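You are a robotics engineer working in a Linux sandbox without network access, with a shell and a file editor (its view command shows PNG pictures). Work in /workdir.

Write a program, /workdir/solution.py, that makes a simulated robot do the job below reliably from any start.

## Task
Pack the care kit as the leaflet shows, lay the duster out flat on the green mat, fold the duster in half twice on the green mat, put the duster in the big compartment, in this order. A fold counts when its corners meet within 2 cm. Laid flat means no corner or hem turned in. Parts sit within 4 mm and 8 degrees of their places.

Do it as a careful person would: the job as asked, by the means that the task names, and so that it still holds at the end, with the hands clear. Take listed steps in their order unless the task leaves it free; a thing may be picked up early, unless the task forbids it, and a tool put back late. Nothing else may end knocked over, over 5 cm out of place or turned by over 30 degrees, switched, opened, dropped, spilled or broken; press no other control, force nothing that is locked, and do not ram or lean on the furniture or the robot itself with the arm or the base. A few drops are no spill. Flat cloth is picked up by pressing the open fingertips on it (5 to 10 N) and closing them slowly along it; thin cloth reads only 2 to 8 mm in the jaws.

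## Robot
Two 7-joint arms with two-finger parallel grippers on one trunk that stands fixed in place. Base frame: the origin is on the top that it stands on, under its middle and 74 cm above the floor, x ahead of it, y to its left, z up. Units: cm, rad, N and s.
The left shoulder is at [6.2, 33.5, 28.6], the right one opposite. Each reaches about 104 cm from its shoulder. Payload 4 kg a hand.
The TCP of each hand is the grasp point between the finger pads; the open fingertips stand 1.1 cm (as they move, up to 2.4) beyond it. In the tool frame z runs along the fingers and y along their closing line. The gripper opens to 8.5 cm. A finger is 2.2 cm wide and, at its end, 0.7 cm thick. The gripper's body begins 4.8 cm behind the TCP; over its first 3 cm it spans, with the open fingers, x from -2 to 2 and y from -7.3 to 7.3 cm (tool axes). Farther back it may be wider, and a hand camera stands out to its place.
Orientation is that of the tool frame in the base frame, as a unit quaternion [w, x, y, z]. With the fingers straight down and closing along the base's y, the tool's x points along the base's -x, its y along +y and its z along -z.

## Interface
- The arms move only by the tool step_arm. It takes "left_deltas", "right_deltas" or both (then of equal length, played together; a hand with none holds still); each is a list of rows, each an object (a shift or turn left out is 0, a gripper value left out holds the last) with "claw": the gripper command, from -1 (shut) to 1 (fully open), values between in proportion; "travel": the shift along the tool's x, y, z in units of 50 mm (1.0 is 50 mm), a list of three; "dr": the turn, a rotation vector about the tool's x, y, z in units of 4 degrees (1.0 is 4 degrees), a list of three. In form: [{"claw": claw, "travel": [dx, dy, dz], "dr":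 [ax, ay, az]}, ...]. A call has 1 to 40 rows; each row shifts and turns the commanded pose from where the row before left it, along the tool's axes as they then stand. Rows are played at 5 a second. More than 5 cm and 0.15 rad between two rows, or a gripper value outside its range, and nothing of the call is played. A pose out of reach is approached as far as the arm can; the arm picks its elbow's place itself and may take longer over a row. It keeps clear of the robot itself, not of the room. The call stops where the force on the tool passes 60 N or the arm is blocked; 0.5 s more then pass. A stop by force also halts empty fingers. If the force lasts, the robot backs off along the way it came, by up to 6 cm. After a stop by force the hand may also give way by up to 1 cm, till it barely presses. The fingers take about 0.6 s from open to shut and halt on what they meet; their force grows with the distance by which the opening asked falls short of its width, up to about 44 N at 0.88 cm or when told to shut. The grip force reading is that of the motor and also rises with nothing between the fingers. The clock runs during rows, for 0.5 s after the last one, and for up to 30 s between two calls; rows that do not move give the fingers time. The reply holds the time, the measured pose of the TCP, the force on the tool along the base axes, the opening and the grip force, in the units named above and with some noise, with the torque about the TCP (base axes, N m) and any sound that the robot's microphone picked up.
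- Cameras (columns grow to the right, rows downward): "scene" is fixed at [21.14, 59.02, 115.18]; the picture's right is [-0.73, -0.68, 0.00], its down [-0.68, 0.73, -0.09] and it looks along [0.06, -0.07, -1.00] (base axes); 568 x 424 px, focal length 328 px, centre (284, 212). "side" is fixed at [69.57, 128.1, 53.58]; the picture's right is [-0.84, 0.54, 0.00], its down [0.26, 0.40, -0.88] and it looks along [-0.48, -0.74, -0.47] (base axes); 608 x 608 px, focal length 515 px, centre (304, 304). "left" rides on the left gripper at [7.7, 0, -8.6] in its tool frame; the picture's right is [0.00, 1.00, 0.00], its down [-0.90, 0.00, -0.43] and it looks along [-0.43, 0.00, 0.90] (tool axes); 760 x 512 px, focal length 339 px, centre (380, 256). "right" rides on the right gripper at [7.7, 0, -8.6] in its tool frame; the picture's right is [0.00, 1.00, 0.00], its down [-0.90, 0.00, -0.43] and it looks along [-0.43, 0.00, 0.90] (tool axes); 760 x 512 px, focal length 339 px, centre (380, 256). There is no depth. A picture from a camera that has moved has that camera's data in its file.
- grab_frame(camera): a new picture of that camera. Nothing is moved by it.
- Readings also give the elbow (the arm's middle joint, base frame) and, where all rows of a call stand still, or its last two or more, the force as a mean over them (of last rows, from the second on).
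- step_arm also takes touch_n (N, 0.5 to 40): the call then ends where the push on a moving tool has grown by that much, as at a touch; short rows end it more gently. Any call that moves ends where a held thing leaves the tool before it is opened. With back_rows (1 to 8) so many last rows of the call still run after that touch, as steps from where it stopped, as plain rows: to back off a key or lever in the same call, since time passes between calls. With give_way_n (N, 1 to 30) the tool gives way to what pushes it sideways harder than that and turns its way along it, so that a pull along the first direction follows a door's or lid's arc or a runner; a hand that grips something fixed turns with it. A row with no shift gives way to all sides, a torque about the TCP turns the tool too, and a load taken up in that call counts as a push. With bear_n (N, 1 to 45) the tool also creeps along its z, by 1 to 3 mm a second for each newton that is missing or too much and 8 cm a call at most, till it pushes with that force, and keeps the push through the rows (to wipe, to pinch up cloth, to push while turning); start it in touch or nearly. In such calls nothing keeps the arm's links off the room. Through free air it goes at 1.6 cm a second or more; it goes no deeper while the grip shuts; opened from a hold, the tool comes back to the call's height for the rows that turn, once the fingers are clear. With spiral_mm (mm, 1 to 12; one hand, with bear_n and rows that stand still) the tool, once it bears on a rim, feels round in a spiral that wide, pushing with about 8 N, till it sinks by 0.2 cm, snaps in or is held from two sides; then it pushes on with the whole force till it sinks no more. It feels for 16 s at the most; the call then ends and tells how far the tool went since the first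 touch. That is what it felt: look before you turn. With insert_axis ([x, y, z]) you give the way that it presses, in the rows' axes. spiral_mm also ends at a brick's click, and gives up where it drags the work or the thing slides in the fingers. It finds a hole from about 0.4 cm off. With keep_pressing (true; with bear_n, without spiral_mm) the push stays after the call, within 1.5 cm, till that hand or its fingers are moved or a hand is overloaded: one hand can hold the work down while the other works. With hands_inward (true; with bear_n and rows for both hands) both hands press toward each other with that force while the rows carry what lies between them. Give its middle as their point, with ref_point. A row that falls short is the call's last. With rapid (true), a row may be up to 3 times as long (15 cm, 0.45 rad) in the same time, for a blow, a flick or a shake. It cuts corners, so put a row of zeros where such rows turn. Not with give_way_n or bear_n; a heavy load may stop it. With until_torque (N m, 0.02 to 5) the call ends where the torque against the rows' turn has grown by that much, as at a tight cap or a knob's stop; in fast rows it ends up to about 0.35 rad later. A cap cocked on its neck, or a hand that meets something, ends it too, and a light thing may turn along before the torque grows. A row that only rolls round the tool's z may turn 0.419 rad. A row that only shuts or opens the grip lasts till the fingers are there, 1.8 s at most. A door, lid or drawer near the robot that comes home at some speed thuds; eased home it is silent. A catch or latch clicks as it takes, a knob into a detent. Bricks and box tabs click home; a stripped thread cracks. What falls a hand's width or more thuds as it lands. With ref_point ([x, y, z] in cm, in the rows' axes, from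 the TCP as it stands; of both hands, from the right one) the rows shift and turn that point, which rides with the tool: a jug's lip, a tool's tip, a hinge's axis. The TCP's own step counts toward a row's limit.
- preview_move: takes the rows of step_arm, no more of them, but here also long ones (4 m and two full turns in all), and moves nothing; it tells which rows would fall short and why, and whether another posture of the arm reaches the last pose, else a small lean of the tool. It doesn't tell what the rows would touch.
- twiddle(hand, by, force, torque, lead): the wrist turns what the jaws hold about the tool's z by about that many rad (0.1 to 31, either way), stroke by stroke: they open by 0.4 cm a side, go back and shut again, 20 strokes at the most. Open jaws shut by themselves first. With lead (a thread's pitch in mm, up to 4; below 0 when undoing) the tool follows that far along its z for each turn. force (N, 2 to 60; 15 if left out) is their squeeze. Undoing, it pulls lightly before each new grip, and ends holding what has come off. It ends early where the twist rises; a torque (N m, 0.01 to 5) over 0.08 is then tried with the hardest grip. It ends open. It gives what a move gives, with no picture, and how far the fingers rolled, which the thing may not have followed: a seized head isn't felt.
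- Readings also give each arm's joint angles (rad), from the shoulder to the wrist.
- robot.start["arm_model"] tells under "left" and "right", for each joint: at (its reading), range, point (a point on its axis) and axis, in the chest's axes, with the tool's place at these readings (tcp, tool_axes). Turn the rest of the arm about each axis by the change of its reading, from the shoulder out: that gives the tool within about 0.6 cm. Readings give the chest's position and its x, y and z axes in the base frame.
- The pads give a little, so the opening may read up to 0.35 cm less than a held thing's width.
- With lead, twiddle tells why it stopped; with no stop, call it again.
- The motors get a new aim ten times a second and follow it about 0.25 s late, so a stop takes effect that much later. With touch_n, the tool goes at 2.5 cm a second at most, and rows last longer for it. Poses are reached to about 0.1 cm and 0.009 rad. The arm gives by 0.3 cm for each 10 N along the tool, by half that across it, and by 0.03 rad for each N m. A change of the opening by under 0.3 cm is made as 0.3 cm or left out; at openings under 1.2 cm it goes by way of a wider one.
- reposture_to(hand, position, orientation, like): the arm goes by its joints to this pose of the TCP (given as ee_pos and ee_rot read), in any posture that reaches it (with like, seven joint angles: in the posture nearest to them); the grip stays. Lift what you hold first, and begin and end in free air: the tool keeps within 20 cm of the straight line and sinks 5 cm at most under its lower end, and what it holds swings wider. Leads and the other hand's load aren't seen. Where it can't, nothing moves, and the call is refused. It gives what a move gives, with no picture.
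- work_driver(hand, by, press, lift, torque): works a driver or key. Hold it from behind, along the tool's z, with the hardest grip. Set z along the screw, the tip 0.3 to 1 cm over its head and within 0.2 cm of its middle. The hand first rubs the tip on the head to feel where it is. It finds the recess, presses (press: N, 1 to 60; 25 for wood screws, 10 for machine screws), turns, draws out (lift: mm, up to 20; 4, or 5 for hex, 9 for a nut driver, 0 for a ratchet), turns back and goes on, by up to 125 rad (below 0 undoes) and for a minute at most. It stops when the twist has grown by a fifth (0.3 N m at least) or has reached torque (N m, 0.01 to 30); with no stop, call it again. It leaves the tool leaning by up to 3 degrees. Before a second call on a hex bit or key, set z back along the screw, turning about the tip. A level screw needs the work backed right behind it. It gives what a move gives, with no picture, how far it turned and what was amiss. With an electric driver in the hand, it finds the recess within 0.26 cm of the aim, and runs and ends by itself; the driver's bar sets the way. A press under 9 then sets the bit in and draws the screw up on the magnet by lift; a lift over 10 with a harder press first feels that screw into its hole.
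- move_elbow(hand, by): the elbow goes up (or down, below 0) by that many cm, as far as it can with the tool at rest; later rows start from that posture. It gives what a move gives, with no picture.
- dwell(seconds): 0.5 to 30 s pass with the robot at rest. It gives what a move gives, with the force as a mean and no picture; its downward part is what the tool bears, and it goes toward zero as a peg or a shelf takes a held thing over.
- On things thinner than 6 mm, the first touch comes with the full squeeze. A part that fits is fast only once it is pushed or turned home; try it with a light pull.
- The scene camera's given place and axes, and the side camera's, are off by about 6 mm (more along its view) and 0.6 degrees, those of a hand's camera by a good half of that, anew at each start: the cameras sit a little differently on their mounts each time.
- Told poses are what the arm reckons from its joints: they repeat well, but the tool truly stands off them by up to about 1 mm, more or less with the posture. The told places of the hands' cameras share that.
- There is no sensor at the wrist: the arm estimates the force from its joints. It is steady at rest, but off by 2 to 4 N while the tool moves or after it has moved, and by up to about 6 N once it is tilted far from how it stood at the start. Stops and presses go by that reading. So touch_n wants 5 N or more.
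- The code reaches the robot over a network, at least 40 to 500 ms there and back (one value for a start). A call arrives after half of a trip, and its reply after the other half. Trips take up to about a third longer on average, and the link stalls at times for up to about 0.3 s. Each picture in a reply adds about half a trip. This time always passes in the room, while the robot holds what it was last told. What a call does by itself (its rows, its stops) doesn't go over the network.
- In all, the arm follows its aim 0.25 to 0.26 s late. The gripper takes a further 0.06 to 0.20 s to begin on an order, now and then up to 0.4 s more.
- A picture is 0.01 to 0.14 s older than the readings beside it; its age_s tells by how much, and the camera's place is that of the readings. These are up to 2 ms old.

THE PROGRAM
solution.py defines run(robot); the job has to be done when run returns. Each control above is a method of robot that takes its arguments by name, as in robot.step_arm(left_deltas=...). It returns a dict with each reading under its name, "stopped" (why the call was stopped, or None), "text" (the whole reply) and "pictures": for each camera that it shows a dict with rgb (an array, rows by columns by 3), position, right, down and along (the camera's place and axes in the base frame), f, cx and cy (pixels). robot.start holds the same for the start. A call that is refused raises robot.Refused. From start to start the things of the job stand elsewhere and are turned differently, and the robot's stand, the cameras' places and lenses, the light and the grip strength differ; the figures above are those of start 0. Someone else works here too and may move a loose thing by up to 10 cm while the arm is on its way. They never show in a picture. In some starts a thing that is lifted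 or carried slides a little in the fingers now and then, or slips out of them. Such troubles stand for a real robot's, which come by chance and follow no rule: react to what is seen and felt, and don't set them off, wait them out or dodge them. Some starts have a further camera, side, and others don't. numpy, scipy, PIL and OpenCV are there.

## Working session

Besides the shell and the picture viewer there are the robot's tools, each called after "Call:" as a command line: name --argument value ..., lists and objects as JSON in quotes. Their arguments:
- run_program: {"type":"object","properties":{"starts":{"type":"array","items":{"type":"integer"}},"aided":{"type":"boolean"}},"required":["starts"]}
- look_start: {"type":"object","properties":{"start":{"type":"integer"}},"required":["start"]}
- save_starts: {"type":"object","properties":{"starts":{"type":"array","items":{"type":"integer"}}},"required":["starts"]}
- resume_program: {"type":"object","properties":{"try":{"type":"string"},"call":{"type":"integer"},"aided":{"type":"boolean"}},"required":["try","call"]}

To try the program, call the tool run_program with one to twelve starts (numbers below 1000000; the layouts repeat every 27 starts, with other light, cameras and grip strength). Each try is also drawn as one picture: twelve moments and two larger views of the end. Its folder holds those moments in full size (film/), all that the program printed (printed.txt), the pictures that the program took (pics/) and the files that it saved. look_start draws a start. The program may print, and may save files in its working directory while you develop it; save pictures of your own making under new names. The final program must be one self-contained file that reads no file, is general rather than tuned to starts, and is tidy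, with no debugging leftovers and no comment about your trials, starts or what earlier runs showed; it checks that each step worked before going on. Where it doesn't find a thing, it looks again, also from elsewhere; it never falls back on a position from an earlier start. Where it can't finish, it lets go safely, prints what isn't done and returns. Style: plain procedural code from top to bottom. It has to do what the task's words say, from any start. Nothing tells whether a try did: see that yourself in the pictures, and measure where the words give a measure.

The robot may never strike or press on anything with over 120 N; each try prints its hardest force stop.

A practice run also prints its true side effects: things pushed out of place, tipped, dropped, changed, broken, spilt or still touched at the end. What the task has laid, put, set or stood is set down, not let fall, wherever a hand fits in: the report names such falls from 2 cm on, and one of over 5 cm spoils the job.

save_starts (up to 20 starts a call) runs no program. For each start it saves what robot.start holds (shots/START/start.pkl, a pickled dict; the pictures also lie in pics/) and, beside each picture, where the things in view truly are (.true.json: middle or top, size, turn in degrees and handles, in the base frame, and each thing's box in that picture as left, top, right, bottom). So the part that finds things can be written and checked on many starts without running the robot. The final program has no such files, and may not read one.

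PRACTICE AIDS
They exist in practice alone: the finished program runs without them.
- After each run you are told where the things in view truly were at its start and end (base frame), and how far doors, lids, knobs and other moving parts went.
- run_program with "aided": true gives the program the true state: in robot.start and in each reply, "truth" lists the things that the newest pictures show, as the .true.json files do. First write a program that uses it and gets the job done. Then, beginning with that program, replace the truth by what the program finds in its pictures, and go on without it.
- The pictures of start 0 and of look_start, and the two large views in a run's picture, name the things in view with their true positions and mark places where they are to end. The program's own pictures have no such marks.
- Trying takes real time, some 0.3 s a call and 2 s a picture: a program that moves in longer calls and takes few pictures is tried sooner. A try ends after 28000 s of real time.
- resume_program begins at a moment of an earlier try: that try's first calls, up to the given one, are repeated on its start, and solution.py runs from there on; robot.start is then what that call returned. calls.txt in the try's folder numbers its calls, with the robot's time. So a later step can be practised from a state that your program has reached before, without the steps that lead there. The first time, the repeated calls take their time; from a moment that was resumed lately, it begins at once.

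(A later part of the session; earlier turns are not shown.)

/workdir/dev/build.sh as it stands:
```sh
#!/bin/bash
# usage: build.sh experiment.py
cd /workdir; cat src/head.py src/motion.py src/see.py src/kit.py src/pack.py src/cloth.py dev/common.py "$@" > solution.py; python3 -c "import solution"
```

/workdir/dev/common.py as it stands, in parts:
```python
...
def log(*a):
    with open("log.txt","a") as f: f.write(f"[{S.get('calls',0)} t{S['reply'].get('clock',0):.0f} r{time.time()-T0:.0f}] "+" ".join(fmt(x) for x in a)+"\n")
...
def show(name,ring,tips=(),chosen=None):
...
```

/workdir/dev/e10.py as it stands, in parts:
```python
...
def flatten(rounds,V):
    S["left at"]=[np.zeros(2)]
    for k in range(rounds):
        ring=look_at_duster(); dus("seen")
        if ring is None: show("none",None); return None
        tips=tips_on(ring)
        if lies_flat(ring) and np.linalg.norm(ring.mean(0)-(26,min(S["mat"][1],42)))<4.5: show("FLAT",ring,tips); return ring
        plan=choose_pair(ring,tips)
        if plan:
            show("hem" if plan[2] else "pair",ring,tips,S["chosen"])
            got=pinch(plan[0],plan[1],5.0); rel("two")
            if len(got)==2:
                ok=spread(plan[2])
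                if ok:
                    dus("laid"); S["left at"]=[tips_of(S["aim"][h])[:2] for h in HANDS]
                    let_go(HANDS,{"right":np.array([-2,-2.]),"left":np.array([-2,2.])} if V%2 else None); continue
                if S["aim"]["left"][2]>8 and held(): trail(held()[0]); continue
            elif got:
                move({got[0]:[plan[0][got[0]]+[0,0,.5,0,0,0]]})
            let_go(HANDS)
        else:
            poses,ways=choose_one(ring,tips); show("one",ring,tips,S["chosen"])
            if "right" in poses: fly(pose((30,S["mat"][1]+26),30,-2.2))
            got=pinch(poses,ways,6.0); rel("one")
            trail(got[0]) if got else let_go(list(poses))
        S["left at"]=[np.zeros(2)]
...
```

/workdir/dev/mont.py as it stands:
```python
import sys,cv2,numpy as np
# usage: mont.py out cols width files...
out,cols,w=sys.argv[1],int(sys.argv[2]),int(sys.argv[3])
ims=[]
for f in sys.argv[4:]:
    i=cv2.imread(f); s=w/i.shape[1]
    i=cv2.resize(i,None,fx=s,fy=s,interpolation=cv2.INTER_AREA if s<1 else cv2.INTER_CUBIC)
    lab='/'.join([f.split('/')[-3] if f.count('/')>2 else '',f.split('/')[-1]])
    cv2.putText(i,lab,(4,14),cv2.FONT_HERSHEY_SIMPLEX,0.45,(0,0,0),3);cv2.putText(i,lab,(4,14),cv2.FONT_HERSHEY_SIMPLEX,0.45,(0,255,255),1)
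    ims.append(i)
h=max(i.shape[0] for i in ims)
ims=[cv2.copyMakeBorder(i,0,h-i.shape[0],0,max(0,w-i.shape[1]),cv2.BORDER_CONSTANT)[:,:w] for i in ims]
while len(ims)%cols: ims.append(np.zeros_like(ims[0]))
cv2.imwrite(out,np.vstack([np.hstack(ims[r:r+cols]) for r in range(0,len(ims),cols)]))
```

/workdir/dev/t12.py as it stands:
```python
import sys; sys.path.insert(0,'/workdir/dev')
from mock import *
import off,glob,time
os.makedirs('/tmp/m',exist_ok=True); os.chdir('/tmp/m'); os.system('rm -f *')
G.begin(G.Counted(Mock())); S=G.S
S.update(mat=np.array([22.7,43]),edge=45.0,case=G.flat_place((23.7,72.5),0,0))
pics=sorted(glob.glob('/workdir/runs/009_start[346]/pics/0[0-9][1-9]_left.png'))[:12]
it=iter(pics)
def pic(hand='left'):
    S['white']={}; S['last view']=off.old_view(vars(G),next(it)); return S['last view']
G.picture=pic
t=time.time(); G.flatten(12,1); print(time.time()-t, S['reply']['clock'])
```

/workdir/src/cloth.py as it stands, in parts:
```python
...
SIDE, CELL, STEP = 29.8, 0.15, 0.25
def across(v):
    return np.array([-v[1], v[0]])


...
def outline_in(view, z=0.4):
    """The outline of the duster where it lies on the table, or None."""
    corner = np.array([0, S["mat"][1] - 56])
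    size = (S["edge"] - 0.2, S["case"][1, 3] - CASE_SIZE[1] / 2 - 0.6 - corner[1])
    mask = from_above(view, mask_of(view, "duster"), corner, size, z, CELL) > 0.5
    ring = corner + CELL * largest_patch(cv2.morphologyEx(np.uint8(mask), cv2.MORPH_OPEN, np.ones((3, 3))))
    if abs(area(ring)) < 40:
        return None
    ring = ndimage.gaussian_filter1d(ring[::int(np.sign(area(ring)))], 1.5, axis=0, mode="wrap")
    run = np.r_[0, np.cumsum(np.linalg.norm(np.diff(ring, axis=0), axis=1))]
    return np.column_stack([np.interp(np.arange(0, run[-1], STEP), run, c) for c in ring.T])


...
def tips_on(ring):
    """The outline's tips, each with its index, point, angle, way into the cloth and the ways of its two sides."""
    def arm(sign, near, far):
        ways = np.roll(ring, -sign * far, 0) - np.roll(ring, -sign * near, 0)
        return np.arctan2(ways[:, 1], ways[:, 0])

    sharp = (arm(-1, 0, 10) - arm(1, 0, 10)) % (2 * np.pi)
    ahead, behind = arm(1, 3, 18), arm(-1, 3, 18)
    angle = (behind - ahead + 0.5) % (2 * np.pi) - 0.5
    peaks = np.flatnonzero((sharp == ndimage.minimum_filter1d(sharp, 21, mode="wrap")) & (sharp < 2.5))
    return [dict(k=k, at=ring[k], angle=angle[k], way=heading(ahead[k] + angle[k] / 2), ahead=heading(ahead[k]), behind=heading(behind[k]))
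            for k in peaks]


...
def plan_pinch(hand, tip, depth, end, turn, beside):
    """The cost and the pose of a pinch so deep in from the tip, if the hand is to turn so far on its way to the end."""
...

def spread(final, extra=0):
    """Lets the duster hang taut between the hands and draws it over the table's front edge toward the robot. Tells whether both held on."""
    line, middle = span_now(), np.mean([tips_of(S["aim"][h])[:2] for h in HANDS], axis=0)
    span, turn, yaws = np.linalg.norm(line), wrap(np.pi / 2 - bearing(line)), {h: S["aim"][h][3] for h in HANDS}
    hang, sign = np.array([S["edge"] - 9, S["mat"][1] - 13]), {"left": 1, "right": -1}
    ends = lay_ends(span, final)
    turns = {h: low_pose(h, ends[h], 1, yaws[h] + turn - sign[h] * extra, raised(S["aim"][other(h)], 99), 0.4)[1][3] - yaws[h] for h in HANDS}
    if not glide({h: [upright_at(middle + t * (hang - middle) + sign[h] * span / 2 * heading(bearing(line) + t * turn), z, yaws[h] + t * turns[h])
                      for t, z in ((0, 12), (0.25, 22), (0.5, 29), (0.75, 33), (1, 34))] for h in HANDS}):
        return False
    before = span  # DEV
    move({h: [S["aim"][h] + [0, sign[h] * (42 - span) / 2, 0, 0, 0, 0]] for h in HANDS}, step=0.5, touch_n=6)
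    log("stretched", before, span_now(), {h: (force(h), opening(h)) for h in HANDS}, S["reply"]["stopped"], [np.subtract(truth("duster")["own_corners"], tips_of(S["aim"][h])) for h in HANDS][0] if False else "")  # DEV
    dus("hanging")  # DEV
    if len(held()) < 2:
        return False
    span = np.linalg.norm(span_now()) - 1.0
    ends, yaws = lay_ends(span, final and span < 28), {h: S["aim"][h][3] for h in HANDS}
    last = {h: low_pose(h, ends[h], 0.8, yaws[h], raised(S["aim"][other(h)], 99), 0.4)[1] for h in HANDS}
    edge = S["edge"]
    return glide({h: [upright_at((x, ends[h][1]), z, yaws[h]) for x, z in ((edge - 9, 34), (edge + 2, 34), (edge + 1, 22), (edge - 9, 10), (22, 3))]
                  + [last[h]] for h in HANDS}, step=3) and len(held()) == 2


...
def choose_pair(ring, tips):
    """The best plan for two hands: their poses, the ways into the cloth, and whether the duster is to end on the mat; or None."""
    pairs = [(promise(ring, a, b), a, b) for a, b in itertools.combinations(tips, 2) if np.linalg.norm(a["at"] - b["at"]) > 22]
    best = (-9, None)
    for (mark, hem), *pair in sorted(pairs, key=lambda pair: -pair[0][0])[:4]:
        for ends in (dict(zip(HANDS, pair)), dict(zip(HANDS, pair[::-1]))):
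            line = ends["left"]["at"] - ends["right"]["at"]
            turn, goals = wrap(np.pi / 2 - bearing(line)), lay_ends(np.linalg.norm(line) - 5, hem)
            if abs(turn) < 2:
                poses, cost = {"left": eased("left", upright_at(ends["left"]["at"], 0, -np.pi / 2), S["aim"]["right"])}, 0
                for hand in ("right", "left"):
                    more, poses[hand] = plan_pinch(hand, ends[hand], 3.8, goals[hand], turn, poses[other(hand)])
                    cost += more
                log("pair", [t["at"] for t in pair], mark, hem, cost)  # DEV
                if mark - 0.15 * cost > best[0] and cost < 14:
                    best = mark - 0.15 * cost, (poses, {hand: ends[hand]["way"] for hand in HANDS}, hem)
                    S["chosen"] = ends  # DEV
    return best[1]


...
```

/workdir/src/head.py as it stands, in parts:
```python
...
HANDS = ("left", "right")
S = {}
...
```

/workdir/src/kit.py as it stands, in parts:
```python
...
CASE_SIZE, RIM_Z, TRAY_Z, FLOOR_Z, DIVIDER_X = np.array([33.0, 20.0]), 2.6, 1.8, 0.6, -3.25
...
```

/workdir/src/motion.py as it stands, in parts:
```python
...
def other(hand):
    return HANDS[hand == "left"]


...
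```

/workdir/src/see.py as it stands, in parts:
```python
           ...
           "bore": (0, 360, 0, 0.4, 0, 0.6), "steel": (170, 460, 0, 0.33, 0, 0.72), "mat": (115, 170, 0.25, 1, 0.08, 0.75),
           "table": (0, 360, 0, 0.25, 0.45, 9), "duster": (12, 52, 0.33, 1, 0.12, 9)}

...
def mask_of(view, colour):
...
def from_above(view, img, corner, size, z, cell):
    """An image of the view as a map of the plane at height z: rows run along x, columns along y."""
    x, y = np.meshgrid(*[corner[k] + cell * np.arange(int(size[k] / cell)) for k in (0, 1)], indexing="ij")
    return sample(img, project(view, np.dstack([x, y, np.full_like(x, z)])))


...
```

View /workdir/pics/a.png

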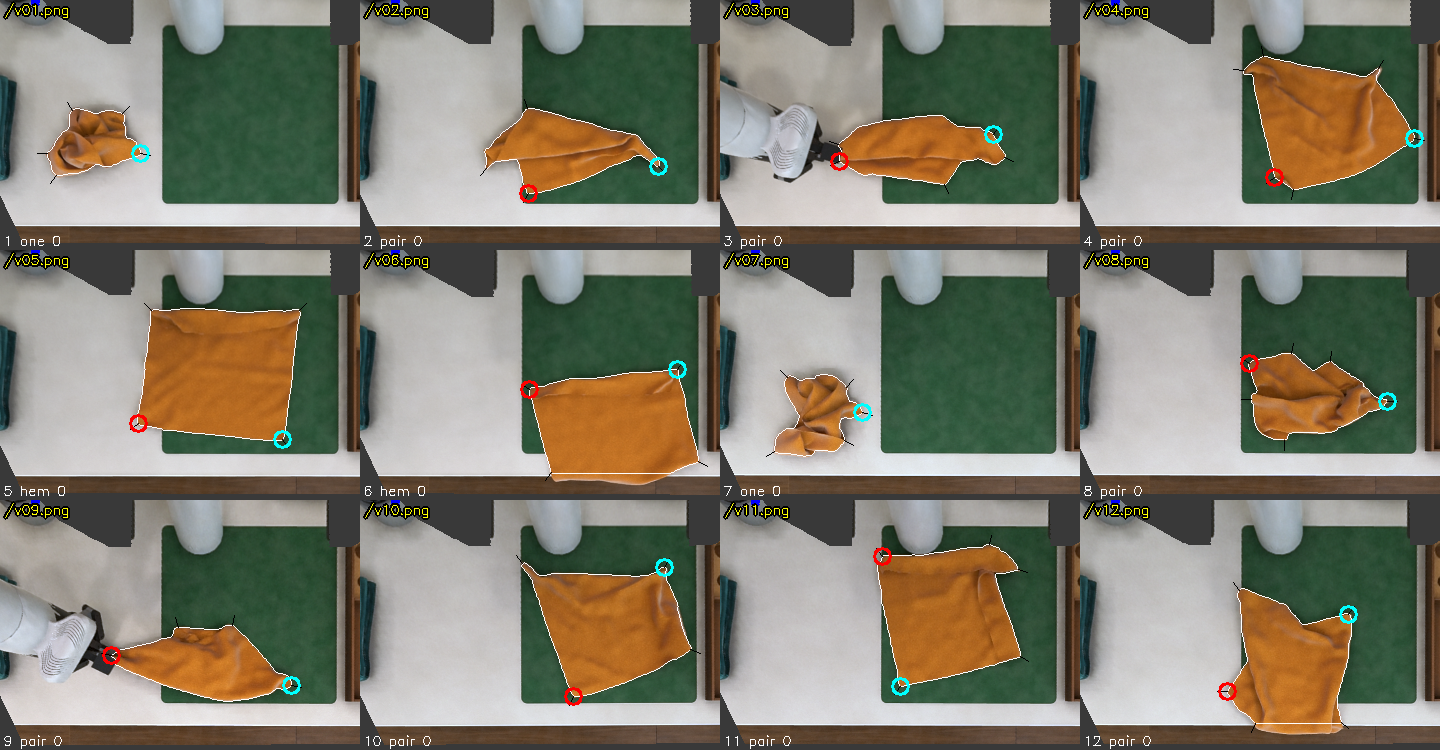

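```bash
cd /workdir; python3 - <<'EOF'
s=open('src/see.py').read()
s=s.replace('''"duster": (12, 52, 0.33, 1, 0.12, 9)}''','''"brown": (12, 52, 0.33, 1, 0.12, 9), "orange": (18, 48, 0.65, 1, 0.3, 9)}''')
open('src/see.py','w').write(s)
s=open('src/cloth.py').read()
s=s.replace('''    size = (S["edge"] - 0.2, S["case"][1, 3] - CASE_SIZE[1] / 2 - 0.6 - corner[1])
    mask = from_above(view, mask_of(view, "duster"), corner, size, z, CELL) > 0.5
''','''    size = (S["edge"] + 5, S["case"][1, 3] - CASE_SIZE[1] / 2 - 0.6 - corner[1])
    brown, orange = [from_above(view, mask_of(view, colour), corner, size, z, CELL) > 0.5 for colour in ("brown", "orange")]
    mask = np.where(CELL * np.arange(len(brown))[:, None] < S["edge"] - 0.4, brown, orange)
''')
s=s.replace('''def spread(final, extra=0):''','''def spread(turns, final):''')
s=s.replace('''yaws[h] + turn - sign[h] * extra,''','''yaws[h] + turns[h],''')
s=s.replace('''                for hand in ("right", "left"):
                    more, poses[hand] = plan_pinch(hand, ends[hand], 3.8, goals[hand], turn, poses[other(hand)])
                    cost += more
''','''                flips = across(line) @ (ends["left"]["way"] + ends["right"]["way"]) > 0
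                turns = {"left": turn - flips * hem * S["extra"], "right": turn + flips * hem * S["extra"]}
                for hand in ("right", "left"):
                    more, poses[hand] = plan_pinch(hand, ends[hand], S["depth"] if hem else 3.8, goals[hand], turns[hand], poses[other(hand)])
                    cost += more
''')
s=s.replace('''for hand in HANDS}, hem)
''','''for hand in HANDS}, turns, hem)
                    S["flips"] = flips  # DEV
''')
s=s.replace('''    tips = tips_on''','''    tips = tips_on''')
s=s.replace('''            for k in peaks]''','''            for k in peaks if ring[k, 0] < S["edge"] + 1]''')
open('src/cloth.py','w').write(s)
s=open('dev/e10.py').read()
s=s.replace('''show("hem" if plan[2] else "pair"''','''show(("hem" if plan[3] else "pair")+" flip"*int(S["flips"])''').replace("ok=spread(plan[2])","ok=spread(*plan[2:])")
s=s.replace('''plan[1],5.0)''','''plan[1],S["depth"]+1.2 if plan[3] else 5.0)''')
s=s.replace('''    S["left at"]=[np.zeros(2)]
    for k''','''    S["left at"]=[np.zeros(2)]; S["extra"]=V//2%2*np.pi/2; S["depth"]=(3.8,2.7)[V//4%2]; log("VARIANT sweep",V%2,"extra",S["extra"],"depth",S["depth"])
    for k''')
open('dev/e10.py','w').write(s)
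EOF
dev/build.sh dev/e10.py; python3 dev/t12.py 2>&1 | tail -30
```

```text
4.420149326324463 392.59999999999997
```

Call:
run_program --starts '[0,1,2,3,4,5,6,7]' --aided true

```text
start 0: the program ran to its end; ended at 28 s after 14 calls; force stops 0; side effects: none; picture: runs/014_start0/film.png
truly, at the start (base frame, cm): string wax stick middle [28.0, 85.3, 3.2], turned -8.0 degrees; cleaner bottle middle [1.6, 77.1, 4.3], turned 76.0 degrees; lemon oil bottle middle [5.7, 88.6, 3.8], turned -151.0 degrees; pick tin middle [-1.1, 87.2, 1.5], turned -167.0 degrees; steel slide middle [13.3, 87.4, 2.8], turned 107.0 degrees; fret eraser middle [22.0, 91.4, 1.4], turned -10.0 degrees; string winder middle [34.8, 89.4, 1.1], turned -178.0 degrees; duster middle [21.5, 14.2, 2.2], its own corners [[13.5, 9.9, 0.7], [17.9, 16.8, 0.1], [26.8, 22.1, 0.1], [19.4, 5.5, 0.1]], 19% lying open; green mat top [22.7, 43.0, 0.2], turned 90.0 degrees; big compartment top [30.2, 72.5, 0.6], turned 90.0 degrees; folded teal t-shirt middle [25.0, -12.5, 3.1], turned 91.0 degrees; folded teal t-shirt middle [24.7, -12.9, 1.0], turned 89.0 degrees; care case middle [23.7, 72.5, 1.3], turned 90.0 degrees
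truly, at the end (base frame, cm): string wax stick middle [28.0, 85.3, 3.2], turned -8.0 degrees; cleaner bottle middle [1.6, 77.1, 4.3], turned 76.0 degrees; lemon oil bottle middle [5.7, 88.6, 3.8], turned -151.0 degrees; pick tin middle [-1.1, 87.2, 1.5], turned -167.0 degrees; steel slide middle [13.3, 87.4, 2.8], turned 107.0 degrees; fret eraser middle [22.0, 91.4, 1.4], turned -10.0 degrees; string winder middle [34.8, 89.4, 1.1], turned -178.0 degrees; duster middle [21.5, 14.2, 2.2], its own corners [[13.5, 9.9, 0.7], [17.9, 16.8, 0.1], [26.8, 22.1, 0.1], [19.4, 5.5, 0.1]], 19% lying open; green mat top [22.7, 43.0, 0.2], turned 90.0 degrees; big compartment top [30.2, 72.5, 0.6], turned 90.0 degrees; folded teal t-shirt middle [25.0, -12.5, 3.1], turned 91.0 degrees; folded teal t-shirt middle [24.7, -12.9, 1.0], turned 89.0 degrees; leaflet middle [-12.7, 60.4, 13.3], turned 90.0 degrees

start 1: the program ran to its end; ended at 31 s after 16 calls; force stops 0; side effects: none; picture: runs/014_start1/film.png
truly, at the start (base frame, cm): string wax stick middle [11.3, 97.1, 3.2], turned -39.0 degrees; cleaner bottle middle [-5.5, 83.9, 4.3], turned -74.0 degrees; lemon oil bottle middle [32.3, 96.5, 3.8], turned -24.0 degrees; pick tin middle [5.5, 87.5, 1.5], turned -25.0 degrees; steel slide middle [12.1, 92.8, 2.8], turned -87.0 degrees; fret eraser middle [20.6, 97.4, 1.4], turned 137.0 degrees; string winder middle [20.3, 88.8, 1.1], turned -173.0 degrees; duster middle [20.9, 14.8, 2.3], its own corners [[12.5, 11.1, 0.6], [16.4, 16.3, 0.1], [24.0, 23.3, 0.1], [21.7, 5.9, 0.1]], 21% lying open; green mat top [17.7, 43.0, 0.2], turned 90.0 degrees; big compartment top [25.2, 72.5, 0.6], turned 90.0 degrees; folded teal t-shirt middle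 [20.0, -12.5, 3.1], turned 91.0 degrees; folded teal t-shirt middle [19.7, -12.9, 1.0], turned 89.0 degrees; care case middle [18.7, 72.5, 1.3], turned 90.0 degrees
truly, at the end (base frame, cm): string wax stick middle [11.3, 97.1, 3.2], turned -39.0 degrees; cleaner bottle middle [-5.5, 83.9, 4.3], turned -74.0 degrees; lemon oil bottle middle [32.3, 96.5, 3.8], turned -24.0 degrees; pick tin middle [5.5, 87.5, 1.5], turned -25.0 degrees; steel slide middle [12.1, 92.8, 2.8], turned -87.0 degrees; fret eraser middle [20.6, 97.4, 1.4], turned 137.0 degrees; string winder middle [20.3, 88.8, 1.1], turned -173.0 degrees; duster middle [20.9, 14.8, 2.3], its own corners [[12.5, 11.1, 0.6], [16.4, 16.3, 0.1], [24.0, 23.3, 0.1], [21.7, 5.9, 0.1]], 21% lying open; green mat top [17.7, 43.0, 0.2], turned 90.0 degrees; big compartment top [25.2, 72.5, 0.6], turned 90.0 degrees; folded teal t-shirt middle [20.0, -12.5, 3.1], turned 91.0 degrees; folded teal t-shirt middle [19.7, -12.9, 1.0], turned 89.0 degrees; leaflet middle [-12.1, 58.0, 13.3], turned 88.0 degrees

start 2: the program ran to its end; ended at 23 s after 13 calls; force stops 0; side effects: none; picture: runs/014_start2/film.png
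truly, at the start (base frame, cm): string wax stick middle [37.8, 91.0, 3.2], turned 4.0 degrees; cleaner bottle middle [-3.2, 95.6, 4.3], turned 31.0 degrees; lemon oil bottle middle [18.8, 93.0, 3.8], turned 83.0 degrees; pick tin middle [12.0, 92.4, 1.5], turned 27.0 degrees; steel slide middle [24.1, 97.7, 2.8], turned -95.0 degrees; fret eraser middle [8.5, 99.2, 1.4], turned -104.0 degrees; string winder middle [32.9, 99.2, 1.1], turned 172.0 degrees; duster middle [26.6, 16.5, 2.2], its own corners [[18.0, 14.0, 0.1], [21.7, 19.1, 0.1], [30.4, 24.4, 1.1], [27.4, 4.6, 0.1]], 20% lying open; green mat top [17.7, 48.0, 0.2], turned 90.0 degrees; big compartment top [25.2, 77.5, 0.6], turned 90.0 degrees; care case middle [18.7, 77.5, 1.3], turned 90.0 degrees; folded teal t-shirt middle [20.0, -7.5, 3.1], turned 91.0 degrees; leaflet middle [-13.9, 59.7, 13.3], turned 85.0 degrees; folded teal t-shirt middle [19.7, -7.9, 1.0], turned 89.0 degrees
truly, at the end (base frame, cm): string wax stick middle [37.8, 91.0, 3.2], turned 4.0 degrees; cleaner bottle middle [-3.2, 95.6, 4.3], turned 31.0 degrees; lemon oil bottle middle [18.8, 93.0, 3.8], turned 83.0 degrees; pick tin middle [12.0, 92.4, 1.5], turned 27.0 degrees; steel slide middle [24.1, 97.7, 2.8], turned -95.0 degrees; fret eraser middle [8.5, 99.2, 1.4], turned -104.0 degrees; string winder middle [32.9, 99.2, 1.1], turned 172.0 degrees; duster middle [26.6, 16.5, 2.2], its own corners [[18.0, 14.0, 0.1], [21.7, 19.1, 0.1], [30.4, 24.4, 1.1], [27.4, 4.6, 0.1]], 20% lying open; green mat top [17.7, 48.0, 0.2], turned 90.0 degrees; big compartment top [25.2, 77.5, 0.6], turned 90.0 degrees; folded teal t-shirt middle [20.0, -7.5, 3.1], turned 91.0 degrees; folded teal t-shirt middle [19.7, -7.9, 1.0], turned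 89.0 degrees

start 3: the program ran to its end; ended at 22 s after 16 calls; force stops 0; side effects: none; picture: runs/014_start3/film.png
truly, at the start (base frame, cm): string wax stick middle [16.0, 87.8, 3.2], turned 7.0 degrees; cleaner bottle middle [2.7, 84.4, 4.3], turned -70.0 degrees; lemon oil bottle middle [10.5, 96.0, 3.8], turned 105.0 degrees; pick tin middle [21.5, 87.2, 1.5], turned 87.0 degrees; steel slide middle [15.1, 92.9, 2.8], turned 88.0 degrees; fret eraser middle [28.2, 90.1, 1.4], turned -70.0 degrees; string winder middle [39.1, 91.7, 1.1], turned 58.0 degrees; duster middle [29.1, 12.0, 2.3], its own corners [[21.3, 8.4, 0.1], [23.7, 17.4, 0.1], [30.7, 21.2, 0.1], [30.7, 1.8, 0.1]], 20% lying open; green mat top [22.7, 43.0, 0.2], turned 90.0 degrees; big compartment top [30.2, 72.5, 0.6], turned 90.0 degrees; leaflet middle [-12.1, 67.0, 13.3], turned 89.0 degrees; folded teal t-shirt middle [25.0, -12.5, 3.1], turned 91.0 degrees; care case middle [23.7, 72.5, 1.3], turned 90.0 degrees; folded teal t-shirt middle [24.7, -12.9, 1.0], turned 89.0 degrees
truly, at the end (base frame, cm): string wax stick middle [16.0, 87.8, 3.2], turned 7.0 degrees; cleaner bottle middle [2.7, 84.4, 4.3], turned -70.0 degrees; lemon oil bottle middle [10.5, 96.0, 3.8], turned 105.0 degrees; pick tin middle [21.5, 87.2, 1.5], turned 87.0 degrees; steel slide middle [15.1, 92.9, 2.8], turned 88.0 degrees; fret eraser middle [28.2, 90.1, 1.4], turned -70.0 degrees; string winder middle [39.1, 91.7, 1.1], turned 58.0 degrees; duster middle [29.1, 12.0, 2.3], its own corners [[21.3, 8.4, 0.1], [23.7, 17.4, 0.1], [30.7, 21.2, 0.1], [30.7, 1.8, 0.1]], 20% lying open; green mat top [22.7, 43.0, 0.2], turned 90.0 degrees; big compartment top [30.2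, 72.5, 0.6], turned 90.0 degrees; folded teal t-shirt middle [25.0, -12.5, 3.1], turned 91.0 degrees; folded teal t-shirt middle [24.7, -12.9, 1.0], turned 89.0 degrees

start 4: the program ran to its end; ended at 29 s after 17 calls; force stops 0; side effects: none; picture: runs/014_start4/film.png
truly, at the start (base frame, cm): string wax stick middle [26.2, 94.6, 3.2], turned -139.0 degrees; cleaner bottle middle [12.6, 87.4, 4.3], turned -90.0 degrees; lemon oil bottle middle [35.0, 97.3, 3.8], turned 161.0 degrees; pick tin middle [20.3, 89.6, 1.5], turned 109.0 degrees; steel slide middle [8.6, 95.1, 2.8], turned -39.0 degrees; fret eraser middle [27.1, 85.8, 1.4], turned 90.0 degrees; string winder middle [38.0, 88.4, 1.1], turned -98.0 degrees; duster middle [33.4, 13.4, 2.0], its own corners [[25.3, 7.7, 1.4], [28.7, 14.6, 0.1], [32.6, 21.8, 0.1], [38.0, 4.3, 0.6]], 22% lying open; green mat top [22.7, 43.0, 0.2], turned 90.0 degrees; big compartment top [30.2, 72.5, 0.6], turned 90.0 degrees; folded teal t-shirt middle [25.0, -12.5, 3.1], turned 91.0 degrees; leaflet middle [-10.3, 69.3, 13.3], turned 89.0 degrees; folded teal t-shirt middle [24.7, -12.9, 1.0], turned 89.0 degrees; care case middle [23.7, 72.5, 1.3], turned 90.0 degrees
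truly, at the end (base frame, cm): string wax stick middle [26.2, 94.6, 3.2], turned -139.0 degrees; cleaner bottle middle [12.6, 87.4, 4.3], turned -90.0 degrees; lemon oil bottle middle [35.0, 97.3, 3.8], turned 161.0 degrees; pick tin middle [20.3, 89.6, 1.5], turned 109.0 degrees; steel slide middle [8.6, 95.1, 2.8], turned -39.0 degrees; fret eraser middle [27.1, 85.8, 1.4], turned 90.0 degrees; string winder middle [38.0, 88.4, 1.1], turned -98.0 degrees; duster middle [33.4, 13.4, 2.0], its own corners [[25.3, 7.7, 1.4], [28.7, 14.6, 0.1], [32.6, 21.8, 0.1], [38.0, 4.3, 0.6]], 22% lying open; green mat top [22.7, 43.0, 0.2], turned 90.0 degrees; big compartment top [30.2, 72.5, 0.6], turned 90.0 degrees; folded teal t-shirt middle [25.0, -12.5, 3.1], turned 91.0 degrees; folded teal t-shirt middle [24.7, -12.9, 1.0], turned 89.0 degrees

start 5: the program ran to its end; ended at 327 s after 124 calls; force stops 0; side effects: none; picture: runs/014_start5/film.png
truly, at the start (base frame, cm): string wax stick middle [41.3, 96.2, 3.2], turned -179.0 degrees; cleaner bottle middle [5.5, 88.9, 4.3], turned -45.0 degrees; lemon oil bottle middle [8.4, 94.9, 3.8], turned -82.0 degrees; pick tin middle [22.9, 88.5, 1.5], turned -11.0 degrees; steel slide middle [17.0, 93.7, 2.8], turned -153.0 degrees; fret eraser middle [-4.8, 88.5, 1.4], turned 64.0 degrees; string winder middle [38.9, 88.1, 1.1], turned -20.0 degrees; duster middle [22.7, 15.2, 2.2], its own corners [[13.7, 12.6, 0.1], [18.6, 17.8, 0.1], [25.0, 24.4, 0.1], [23.3, 5.7, 0.6]], 23% lying open; green mat top [22.7, 43.0, 0.2], turned 90.0 degrees; big compartment top [30.2, 72.5, 0.6], turned 90.0 degrees; care case middle [23.7, 72.5, 1.3], turned 90.0 degrees; folded teal t-shirt middle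 [25.0, -12.5, 3.1], turned 91.0 degrees; leaflet middle [-9.5, 60.1, 13.3], turned 85.0 degrees; folded teal t-shirt middle [24.7, -12.9, 1.0], turned 89.0 degrees
truly, at the end (base frame, cm): string wax stick middle [41.3, 96.2, 3.2], turned -179.0 degrees; cleaner bottle middle [5.5, 88.9, 4.3], turned -45.0 degrees; lemon oil bottle middle [8.4, 94.9, 3.8], turned -82.0 degrees; pick tin middle [22.9, 88.5, 1.5], turned -11.0 degrees; steel slide middle [17.0, 93.7, 2.8], turned -153.0 degrees; fret eraser middle [-4.8, 88.5, 1.4], turned 64.0 degrees; string winder middle [38.9, 88.1, 1.1], turned -20.0 degrees; duster middle [21.7, 29.5, 0.5], its own corners [[17.0, 48.4, 0.3], [36.6, 39.3, 0.3], [28.6, 10.9, 0.1], [24.0, 21.9, 1.2]], 68% lying open; green mat top [22.7, 43.0, 0.2], turned 90.0 degrees; big compartment top [30.2, 72.5, 0.6], turned 90.0 degrees; leaflet middle [-9.5, 60.1, 13.3], turned 85.0 degrees; care case middle [23.7, 72.5, 1.3], turned 90.0 degrees; folded teal t-shirt middle [25.0, -12.5, 3.1], turned 91.0 degrees; folded teal t-shirt middle [24.7, -12.9, 1.0], turned 89.0 degrees

start 6: the program ran to its end; ended at 52 s after 30 calls; force stops 0; side effects: none; picture: runs/014_start6/film.png
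truly, at the start (base frame, cm): string wax stick middle [39.6, 85.6, 3.2], turned -10.0 degrees; cleaner bottle middle [30.4, 88.5, 4.3], turned 44.0 degrees; lemon oil bottle middle [5.2, 88.8, 3.8], turned -57.0 degrees; pick tin middle [22.1, 88.5, 1.5], turned 106.0 degrees; steel slide middle [12.6, 93.7, 2.8], turned -65.0 degrees; fret eraser middle [7.9, 96.2, 1.4], turned -170.0 degrees; string winder middle [38.5, 92.6, 1.1], turned -22.0 degrees; duster middle [24.7, 13.6, 2.3], its own corners [[16.1, 11.6, 0.1], [20.7, 16.2, 0.1], [29.2, 21.1, 0.1], [23.6, 4.2, 0.1]], 20% lying open; green mat top [22.7, 43.0, 0.2], turned 90.0 degrees; big compartment top [30.2, 72.5, 0.6], turned 90.0 degrees; leaflet middle [-12.8, 64.3, 13.3], turned 89.0 degrees; care case middle [23.7, 72.5, 1.3], turned 90.0 degrees; folded teal t-shirt middle [25.0, -12.5, 3.1], turned 91.0 degrees; folded teal t-shirt middle [24.7, -12.9, 1.0], turned 89.0 degrees
truly, at the end (base frame, cm): string wax stick middle [39.6, 85.6, 3.2], turned -10.0 degrees; cleaner bottle middle [30.4, 88.5, 4.3], turned 44.0 degrees; lemon oil bottle middle [5.2, 88.8, 3.8], turned -57.0 degrees; pick tin middle [22.1, 88.5, 1.5], turned 106.0 degrees; steel slide middle [12.6, 93.7, 2.8], turned -65.0 degrees; fret eraser middle [7.9, 96.2, 1.4], turned -170.0 degrees; string winder middle [38.5, 92.6, 1.1], turned -22.0 degrees; duster middle [30.5, 38.7, 1.4], its own corners [[34.4, 26.4, 0.5], [34.5, 24.9, 0.3], [32.0, 36.3, 0.6], [27.9, 43.7, 1.8]], 32% lying open; green mat top [22.7, 43.0, 0.2], turned 90.0 degrees; big compartment top [30.2, 72.5, 0.6], turned 90.0 degrees; folded teal t-shirt middle [25.0, -12.5, 3.1], turned 91.0 degrees; folded teal t-shirt middle [24.7, -12.9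, 1.0], turned 89.0 degrees

start 7: the program ran to its end; ended at 292 s after 121 calls; force stops 0; side effects: none; picture: runs/014_start7/film.png
truly, at the start (base frame, cm): string wax stick middle [19.3, 90.3, 3.2], turned -130.0 degrees; cleaner bottle middle [3.8, 83.5, 4.3], turned 11.0 degrees; lemon oil bottle middle [13.9, 89.2, 3.8], turned 61.0 degrees; pick tin middle [18.0, 82.9, 1.5], turned -179.0 degrees; steel slide middle [43.8, 76.6, 2.8], turned -18.0 degrees; fret eraser middle [24.4, 81.5, 1.4], turned 139.0 degrees; string winder middle [38.0, 88.0, 1.1], turned 66.0 degrees; duster middle [26.1, 9.9, 2.3], its own corners [[17.6, 5.2, 0.8], [20.7, 10.3, 0.1], [28.3, 19.4, 0.1], [27.3, 2.5, 0.1]], 20% lying open; green mat top [22.7, 38.0, 0.2], turned 90.0 degrees; big compartment top [30.2, 67.5, 0.6], turned 90.0 degrees; leaflet middle [-10.9, 62.1, 13.3], turned 88.0 degrees; folded teal t-shirt middle [25.0, -17.5, 3.1], turned 91.0 degrees; folded teal t-shirt middle [24.7, -17.9, 1.0], turned 89.0 degrees; care case middle [23.7, 67.5, 1.3], turned 90.0 degrees
truly, at the end (base frame, cm): string wax stick middle [19.3, 90.3, 3.2], turned -130.0 degrees; cleaner bottle middle [3.8, 83.5, 4.3], turned 11.0 degrees; lemon oil bottle middle [13.9, 89.2, 3.8], turned 61.0 degrees; pick tin middle [18.0, 82.9, 1.5], turned -179.0 degrees; steel slide middle [43.8, 76.6, 2.8], turned -18.0 degrees; fret eraser middle [24.4, 81.5, 1.4], turned 139.0 degrees; string winder middle [38.0, 88.0, 1.1], turned 66.0 degrees; duster middle [26.3, 35.9, 0.5], its own corners [[12.3, 21.6, 0.5], [13.2, 50.0, 1.7], [40.4, 50.7, 0.3], [37.9, 21.6, 0.3]], 91% lying open; green mat top [22.7, 38.0, 0.2], turned 90.0 degrees;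 big compartment top [30.2, 67.5, 0.6], turned 90.0 degrees; care case middle [23.7, 67.5, 1.3], turned 90.0 degrees; leaflet middle [-10.9, 62.1, 13.3], turned 88.0 degrees; folded teal t-shirt middle [25.0, -17.5, 3.1], turned 91.0 degrees; folded teal t-shirt middle [24.7, -17.9, 1.0], turned 89.0 degrees
```

```bash
cd /workdir; for s in 0 2 3 6; do echo == $s; grep -vE " move " runs/014_start$s/log.txt | tail -6 | cut -c1-260; done; python3 dev/mont.py pics/a.png 4 360 runs/014_start[57]/v*.png $(ls runs/014_start0/pics/*left.png | tail -1)  $(ls runs/014_start3/pics/*left.png | tail -1)
```

```text
== 0
[10 t19 r19] MAT [22.11 43.17] 4.93 [22.70 43.00 0.20]
[10 t19 r19] VARIANT sweep 0 extra 0.00 depth 3.80
[12 t28 r27] SHORT {left: [[-14.02 34.15 36.56 -3.14 0.46 -0.45] [7.43 40.39 36.04 -3.15 -0.11 -0.90] [-2.17 1.27 -2.21 1.96 0.02 1.92 -0.40]]} stopped in row 10 (left hand): the arm was blocked (forearm on something outside); the commanded pose is now the mea
[13 t28 r28] elbow left [[-2.17 1.27 -2.21 1.96 0.02 1.92 -0.40] 27.60 [-1.44 0.11 0.00 1.97 -0.01 1.97 1.44]] [-2.17 1.27 -2.21 1.96 0.02 1.92 -0.40] [24.61 -27.68 29.13] the left forearm leant on something, up to 43 N | hardest press of base, trunk or arm so
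[14 t28 r29] DUSTER seen [[13.50 9.90 0.70] [17.90 16.80 0.10] [26.80 22.10 0.10] [19.40 5.50 0.10]] 0.19 top 7.20
[14 t28 r29] END
== 2
[7 t14 r14] CASE [18.60 77.42] -0.06 [0.30 -0.19 0.62] [0.01 -0.08 0.11] 0.99 0.86
[10 t19 r19] MAT [17.76 48.13] 35.99 [17.70 48.00 0.20]
[10 t19 r19] VARIANT sweep 0 extra 1.57 depth 3.80
[13 t22 r23] DUSTER seen [[18.00 14.00 0.10] [21.70 19.10 0.10] [30.40 24.40 1.10] [27.40 4.60 0.10]] 0.20 top 8.00
[13 t22 r23] END
== 3
[7 t12 r13] CASE [23.61 72.38] 0.07 [0.07 -0.09 -0.03] [-0.13 -0.04 -0.22] 0.99 0.92
[13 t19 r21] MAT [22.72 43.11] 44.32 [22.70 43.00 0.20]
[13 t19 r21] VARIANT sweep 1 extra 1.57 depth 3.80
[16 t22 r25] DUSTER seen [[21.30 8.40 0.10] [23.70 17.40 0.10] [30.70 21.20 0.10] [30.70 1.80 0.10]] 0.20 top 7.50
[16 t22 r25] END
== 6
[18 t28 r33] set {left: [0.30 0.10 0.40]}
[19 t32 r42] pinched {left: [0.44 10.90 0.31]}
[20 t34 r49] HOLD one {left: [0.28 [2.53 8.58]], right: [8.52 [30.74 37.69]]}
[25 t46 r88] DUSTER trailed [[34.40 26.50 0.50] [34.50 24.90 0.30] [32.00 36.30 0.60] [27.90 44.70 1.30]] 0.30 top 4.00
[30 t52 r98] DUSTER seen [[34.40 26.40 0.50] [34.50 24.90 0.30] [32.00 36.30 0.60] [27.90 43.70 1.80]] 0.32 top 4.20
[30 t52 r98] END
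```

View /workdir/pics/a.png

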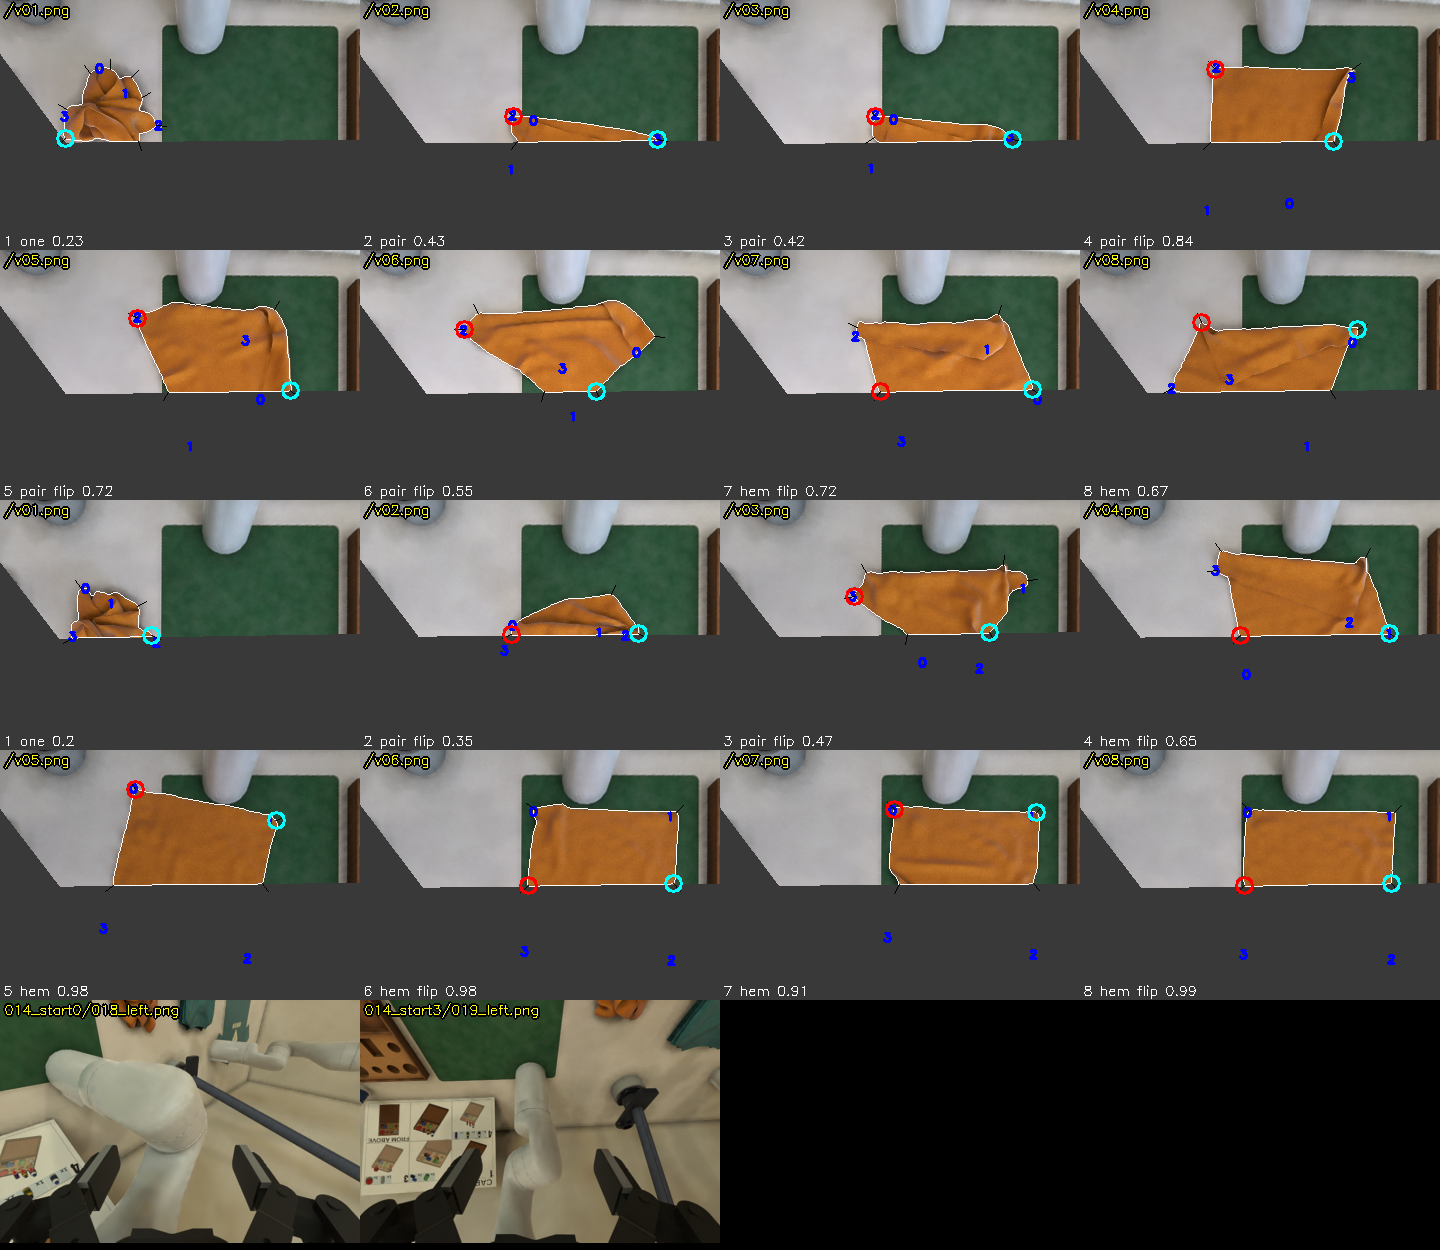

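```bash
cd /workdir; grep -hE "stretched|pinched|HOLD|laid|seen|SHORT|elbow" runs/014_start7/log.txt | grep -v "touch\|push on" | cut -c1-230 | sed -n 4,60p; grep -h stretched runs/014_start[57]/log.txt | cut -c1-200
```

```text
[21 t37 r46] HOLD one {left: [0.61 [3.21 6.78]], right: [8.53 [26.32 32.56]]}
[31 t56 r83] DUSTER seen [[25.00 18.60 0.10] [26.30 36.00 0.30] [27.00 41.10 0.30] [30.00 16.90 0.10]] 0.35 top 5.00
[35 t67 r101] pinched {left: [0.79 8.10 0.32], right: [0.32 6.10 0.30]}
[36 t69 r108] HOLD two {left: [0.29 [3.98 5.86]], right: [0.32 [2.90 4.15]]}
[38 t75 r135] SHORT {left: [[35.90 46.23 36.28 -3.49 -0.23 -0.03] [35.83 37.47 36.24 -3.49 -0.23 -0.03] [-0.54 0.17 -0.47 1.53 0.07 1.68 0.41]], right: [[35.36 4.16 36.35 -2.90 0.00 0.00] [35.30 12.72 36.26 -2.89 0.00 0.00] [1.23 
[38 t75 r135] stretched 18.83 [-0.02 24.67] {left: [[-0.20 -4.10 -0.40] 0.29], right: [[-2.00 4.40 0.80] 0.32]} stopped in row 8 (right hand): the force on the tool changed by as much as was asked; the commanded pose now lies on t
[39 t81 r160] DUSTER laid [[32.40 28.60 0.40] [19.10 46.90 1.00] [33.50 39.80 0.90] [17.70 16.60 0.10]] 0.40 top 3.60
[45 t92 r182] DUSTER seen [[32.50 28.60 0.40] [17.60 48.70 1.40] [33.50 39.90 1.10] [19.20 14.50 0.10]] 0.47 top 4.50
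[49 t105 r204] pinched {left: [0.22 9.40 0.16], right: [0.25 6.10 0.13]}
[50 t107 r210] HOLD two {left: [0.22 [8.97 9.54]], right: [0.25 [0.07 17.24]]}
[52 t114 r230] SHORT {left: [[35.90 46.30 36.28 -3.56 -0.23 -0.06] [36.06 39.28 36.25 -3.57 -0.24 -0.07] [-0.77 0.23 -0.70 1.50 0.10 1.70 0.49]], right: [[35.36 4.16 36.35 -2.72 0.00 0.00] [35.25 11.16 36.30 -2.72 -0.00 0.01] [1.1
[52 t114 r230] stretched 22.80 [0.26 27.95] {left: [[-0.30 -3.80 0.50] 0.22], right: [[-0.30 5.10 -0.50] 0.25]} stopped in row 8 (right hand): the force on the tool changed by as much as was asked; the commanded pose now lies on t
[53 t120 r252] DUSTER laid [[35.60 21.50 0.50] [27.20 49.90 0.30] [25.60 40.90 0.90] [16.30 16.00 0.80]] 0.62 top 2.70
[59 t130 r271] DUSTER seen [[34.70 21.40 0.50] [26.60 49.90 0.30] [24.50 41.90 1.40] [14.10 15.10 0.10]] 0.65 top 2.50
[63 t144 r290] pinched {left: [0.22 5.90 0.09], right: [0.14 7.60 0.15]}
[64 t145 r295] HOLD two {left: [0.14 [0.93 6.38]], right: [0.14 [7.29 12.53]]}
[66 t152 r319] SHORT {left: [[35.87 46.22 36.29 -2.06 -0.22 -0.03] [35.80 40.80 36.30 -2.06 -0.22 -0.03] [-0.51 0.17 -0.32 1.53 0.06 1.68 -0.89]], right: [[35.36 4.16 36.35 -0.69 0.00 0.00] [35.25 9.64 36.40 -0.69 0.01 0.01] [0.76
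[66 t152 r319] stretched 26.93 [0.02 31.06] {left: [[0.50 -2.30 1.00] 0.14], right: [[-1.70 2.10 0.60] 0.11]} stopped in row 7 (left hand): the force on the tool changed by as much as was asked; the commanded pose now lies on the 
[67 t158 r338] DUSTER laid [[18.10 15.00 0.40] [15.30 42.20 1.60] [41.70 37.60 0.20] [35.50 8.80 0.10]] 0.87 top 3.30
[73 t171 r352] elbow left [[-0.48 0.26 -0.95 1.61 0.13 1.88 -0.50] 167.50 [0.27 0.15 0.00 1.63 0.03 1.87 -0.27]] [0.27 0.14 0.01 1.63 0.03 1.87 -0.26] [-0.07 -0.49 0.03] 
[74 t171 r354] DUSTER seen [[7.60 14.80 0.10] [14.30 42.20 1.00] [41.70 37.60 0.10] [35.50 8.80 0.10]] 0.98 top 1.10
[78 t184 r373] pinched {left: [0.14 10.70 0.04], right: [0.14 8.00 0.18]}
[79 t185 r377] HOLD two {left: [0.14 [0.59 24.49]], right: [0.14 [0.27 24.50]]}
[81 t190 r395] SHORT {left: [[35.87 46.32 36.29 -2.44 -0.22 -0.07] [35.96 38.94 36.19 -2.45 -0.22 -0.08] [-0.04 0.15 0.23 1.54 -0.05 1.68 -0.43]], right: [[35.36 4.16 36.35 -3.93 0.00 0.00] [35.15 11.75 36.53 -3.93 0.00 0.00] [1.1
[81 t190 r395] stretched 24.63 [0.28 26.99] {left: [[0.30 -4.10 1.60] 0.14], right: [[-4.20 1.90 1.50] 0.14]} stopped in row 5 (right hand): the force on the tool changed by as much as was asked; the commanded pose now lies on the
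[82 t196 r416] DUSTER laid [[13.70 23.60 0.80] [13.40 49.60 1.60] [42.00 50.40 0.10] [40.30 20.90 0.30]] 0.97 top 2.00
[88 t208 r435] DUSTER seen [[12.20 22.70 0.60] [13.20 50.20 1.80] [42.00 50.40 0.10] [40.20 21.00 0.30]] 0.98 top 1.80
[92 t221 r461] pinched {left: [0.00 9.30 0.14], right: [0.22 7.40 0.13]}
[93 t223 r471] HOLD two {left: [0.00 [11.22 16.68]], right: [0.22 [12.47 13.46]]}
[99 t235 r488] DUSTER seen [[11.90 22.60 0.30] [13.20 50.30 1.80] [40.80 50.70 0.30] [37.40 21.60 0.30]] 0.91 top 2.10
[103 t248 r511] pinched {left: [0.14 5.70 0.14], right: [0.14 9.00 0.10]}
[104 t250 r518] HOLD two {left: [0.14 [1.44 24.20]], right: [0.14 [0.69 24.13]]}
[106 t255 r538] SHORT {left: [[35.90 46.18 36.29 -2.35 -0.23 -0.01] [35.79 38.02 36.24 -2.36 -0.23 -0.01] [-0.07 0.14 0.09 1.55 0.01 1.68 -0.61]], right: [[35.36 4.16 36.35 -3.90 0.00 0.00] [35.14 12.24 36.48 -3.90 0.00 0.00] [1.1
[106 t255 r538] stretched 23.76 [0.11 25.75] {left: [[-0.20 -3.20 -0.30] 0.14], right: [[-2.70 3.00 1.10] 0.14]} stopped in row 4 (left hand): the force on the tool changed by as much as was asked; the commanded pose now lies on t
[107 t262 r568] DUSTER laid [[14.30 23.40 0.70] [13.80 48.50 2.60] [42.20 49.90 0.10] [41.10 20.50 0.20]] 0.98 top 2.60
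[113 t274 r591] DUSTER seen [[12.30 21.60 0.50] [13.20 50.00 1.70] [41.80 50.30 0.10] [40.90 20.80 0.30]] 0.99 top 1.70
[117 t286 r612] pinched {left: [0.00 6.30 0.15], right: [0.22 7.60 0.14]}
[118 t288 r617] HOLD two {left: [0.00 [11.15 16.45]], right: [0.22 [13.02 13.04]]}
[49 t109 r170] stretched 21.10 [0.23 24.07] {left: [[1.30 -2.00 -0.20] 0.23], right: [[1.30 4.40 0.30] 0.23]} stopped in row 6 (left hand): the force on the tool changed by as much as was asked; the c
[63 t149 r260] stretched 21.36 [-0.23 26.32] {left: [[-0.10 -0.50 -1.40] 0.26], right: [[0.80 3.40 -0.30] 0.20]} stopped in row 8 (left hand): the force on the tool changed by as much as was asked; th
[77 t188 r359] stretched 26.92 [0.22 32.64] {left: [[-0.40 -3.50 -1.10] 0.23], right: [[-1.10 3.60 -0.50] 0.20]} stopped in row 9 (left hand): the force on the tool changed by as much as was asked; th
[91 t228 r459] stretched 24.09 [0.20 27.81] {left: [[-0.40 -2.10 -1.90] 0.23], right: [[1.40 4.70 -1.90] 0.17]} stopped in row 6 (left hand): the force on the tool changed by as much as was asked; the
[105 t268 r583] stretched 27.25 [0.21 30.44] {left: [[0.40 -2.90 -1.50] 0.20], right: [[-0.60 4.00 -0.40] 0.20]} stopped in row 6 (left hand): the force on the tool changed by as much as was asked; th
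[120 t315 r695] stretched 27.56 [0.07 31.81] {left: [[0.40 -2.50 -0.70] 0.17], right: [[1.60 4.00 0.50] 0.17]} stopped in row 7 (right hand): the force on the tool changed by as much as was asked; the
[38 t75 r135] stretched 18.83 [-0.02 24.67] {left: [[-0.20 -4.10 -0.40] 0.29], right: [[-2.00 4.40 0.80] 0.32]} stopped in row 8 (right hand): the force on the tool changed by as much as was asked; th
[52 t114 r230] stretched 22.80 [0.26 27.95] {left: [[-0.30 -3.80 0.50] 0.22], right: [[-0.30 5.10 -0.50] 0.25]} stopped in row 8 (right hand): the force on the tool changed by as much as was asked; th
[66 t152 r319] stretched 26.93 [0.02 31.06] {left: [[0.50 -2.30 1.00] 0.14], right: [[-1.70 2.10 0.60] 0.11]} stopped in row 7 (left hand): the force on the tool changed by as much as was asked; the c
[81 t190 r395] stretched 24.63 [0.28 26.99] {left: [[0.30 -4.10 1.60] 0.14], right: [[-4.20 1.90 1.50] 0.14]} stopped in row 5 (right hand): the force on the tool changed by as much as was asked; the 
[106 t255 r538] stretched 23.76 [0.11 25.75] {left: [[-0.20 -3.20 -0.30] 0.14], right: [[-2.70 3.00 1.10] 0.14]} stopped in row 4 (left hand): the force on the tool changed by as much as was asked; th
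```

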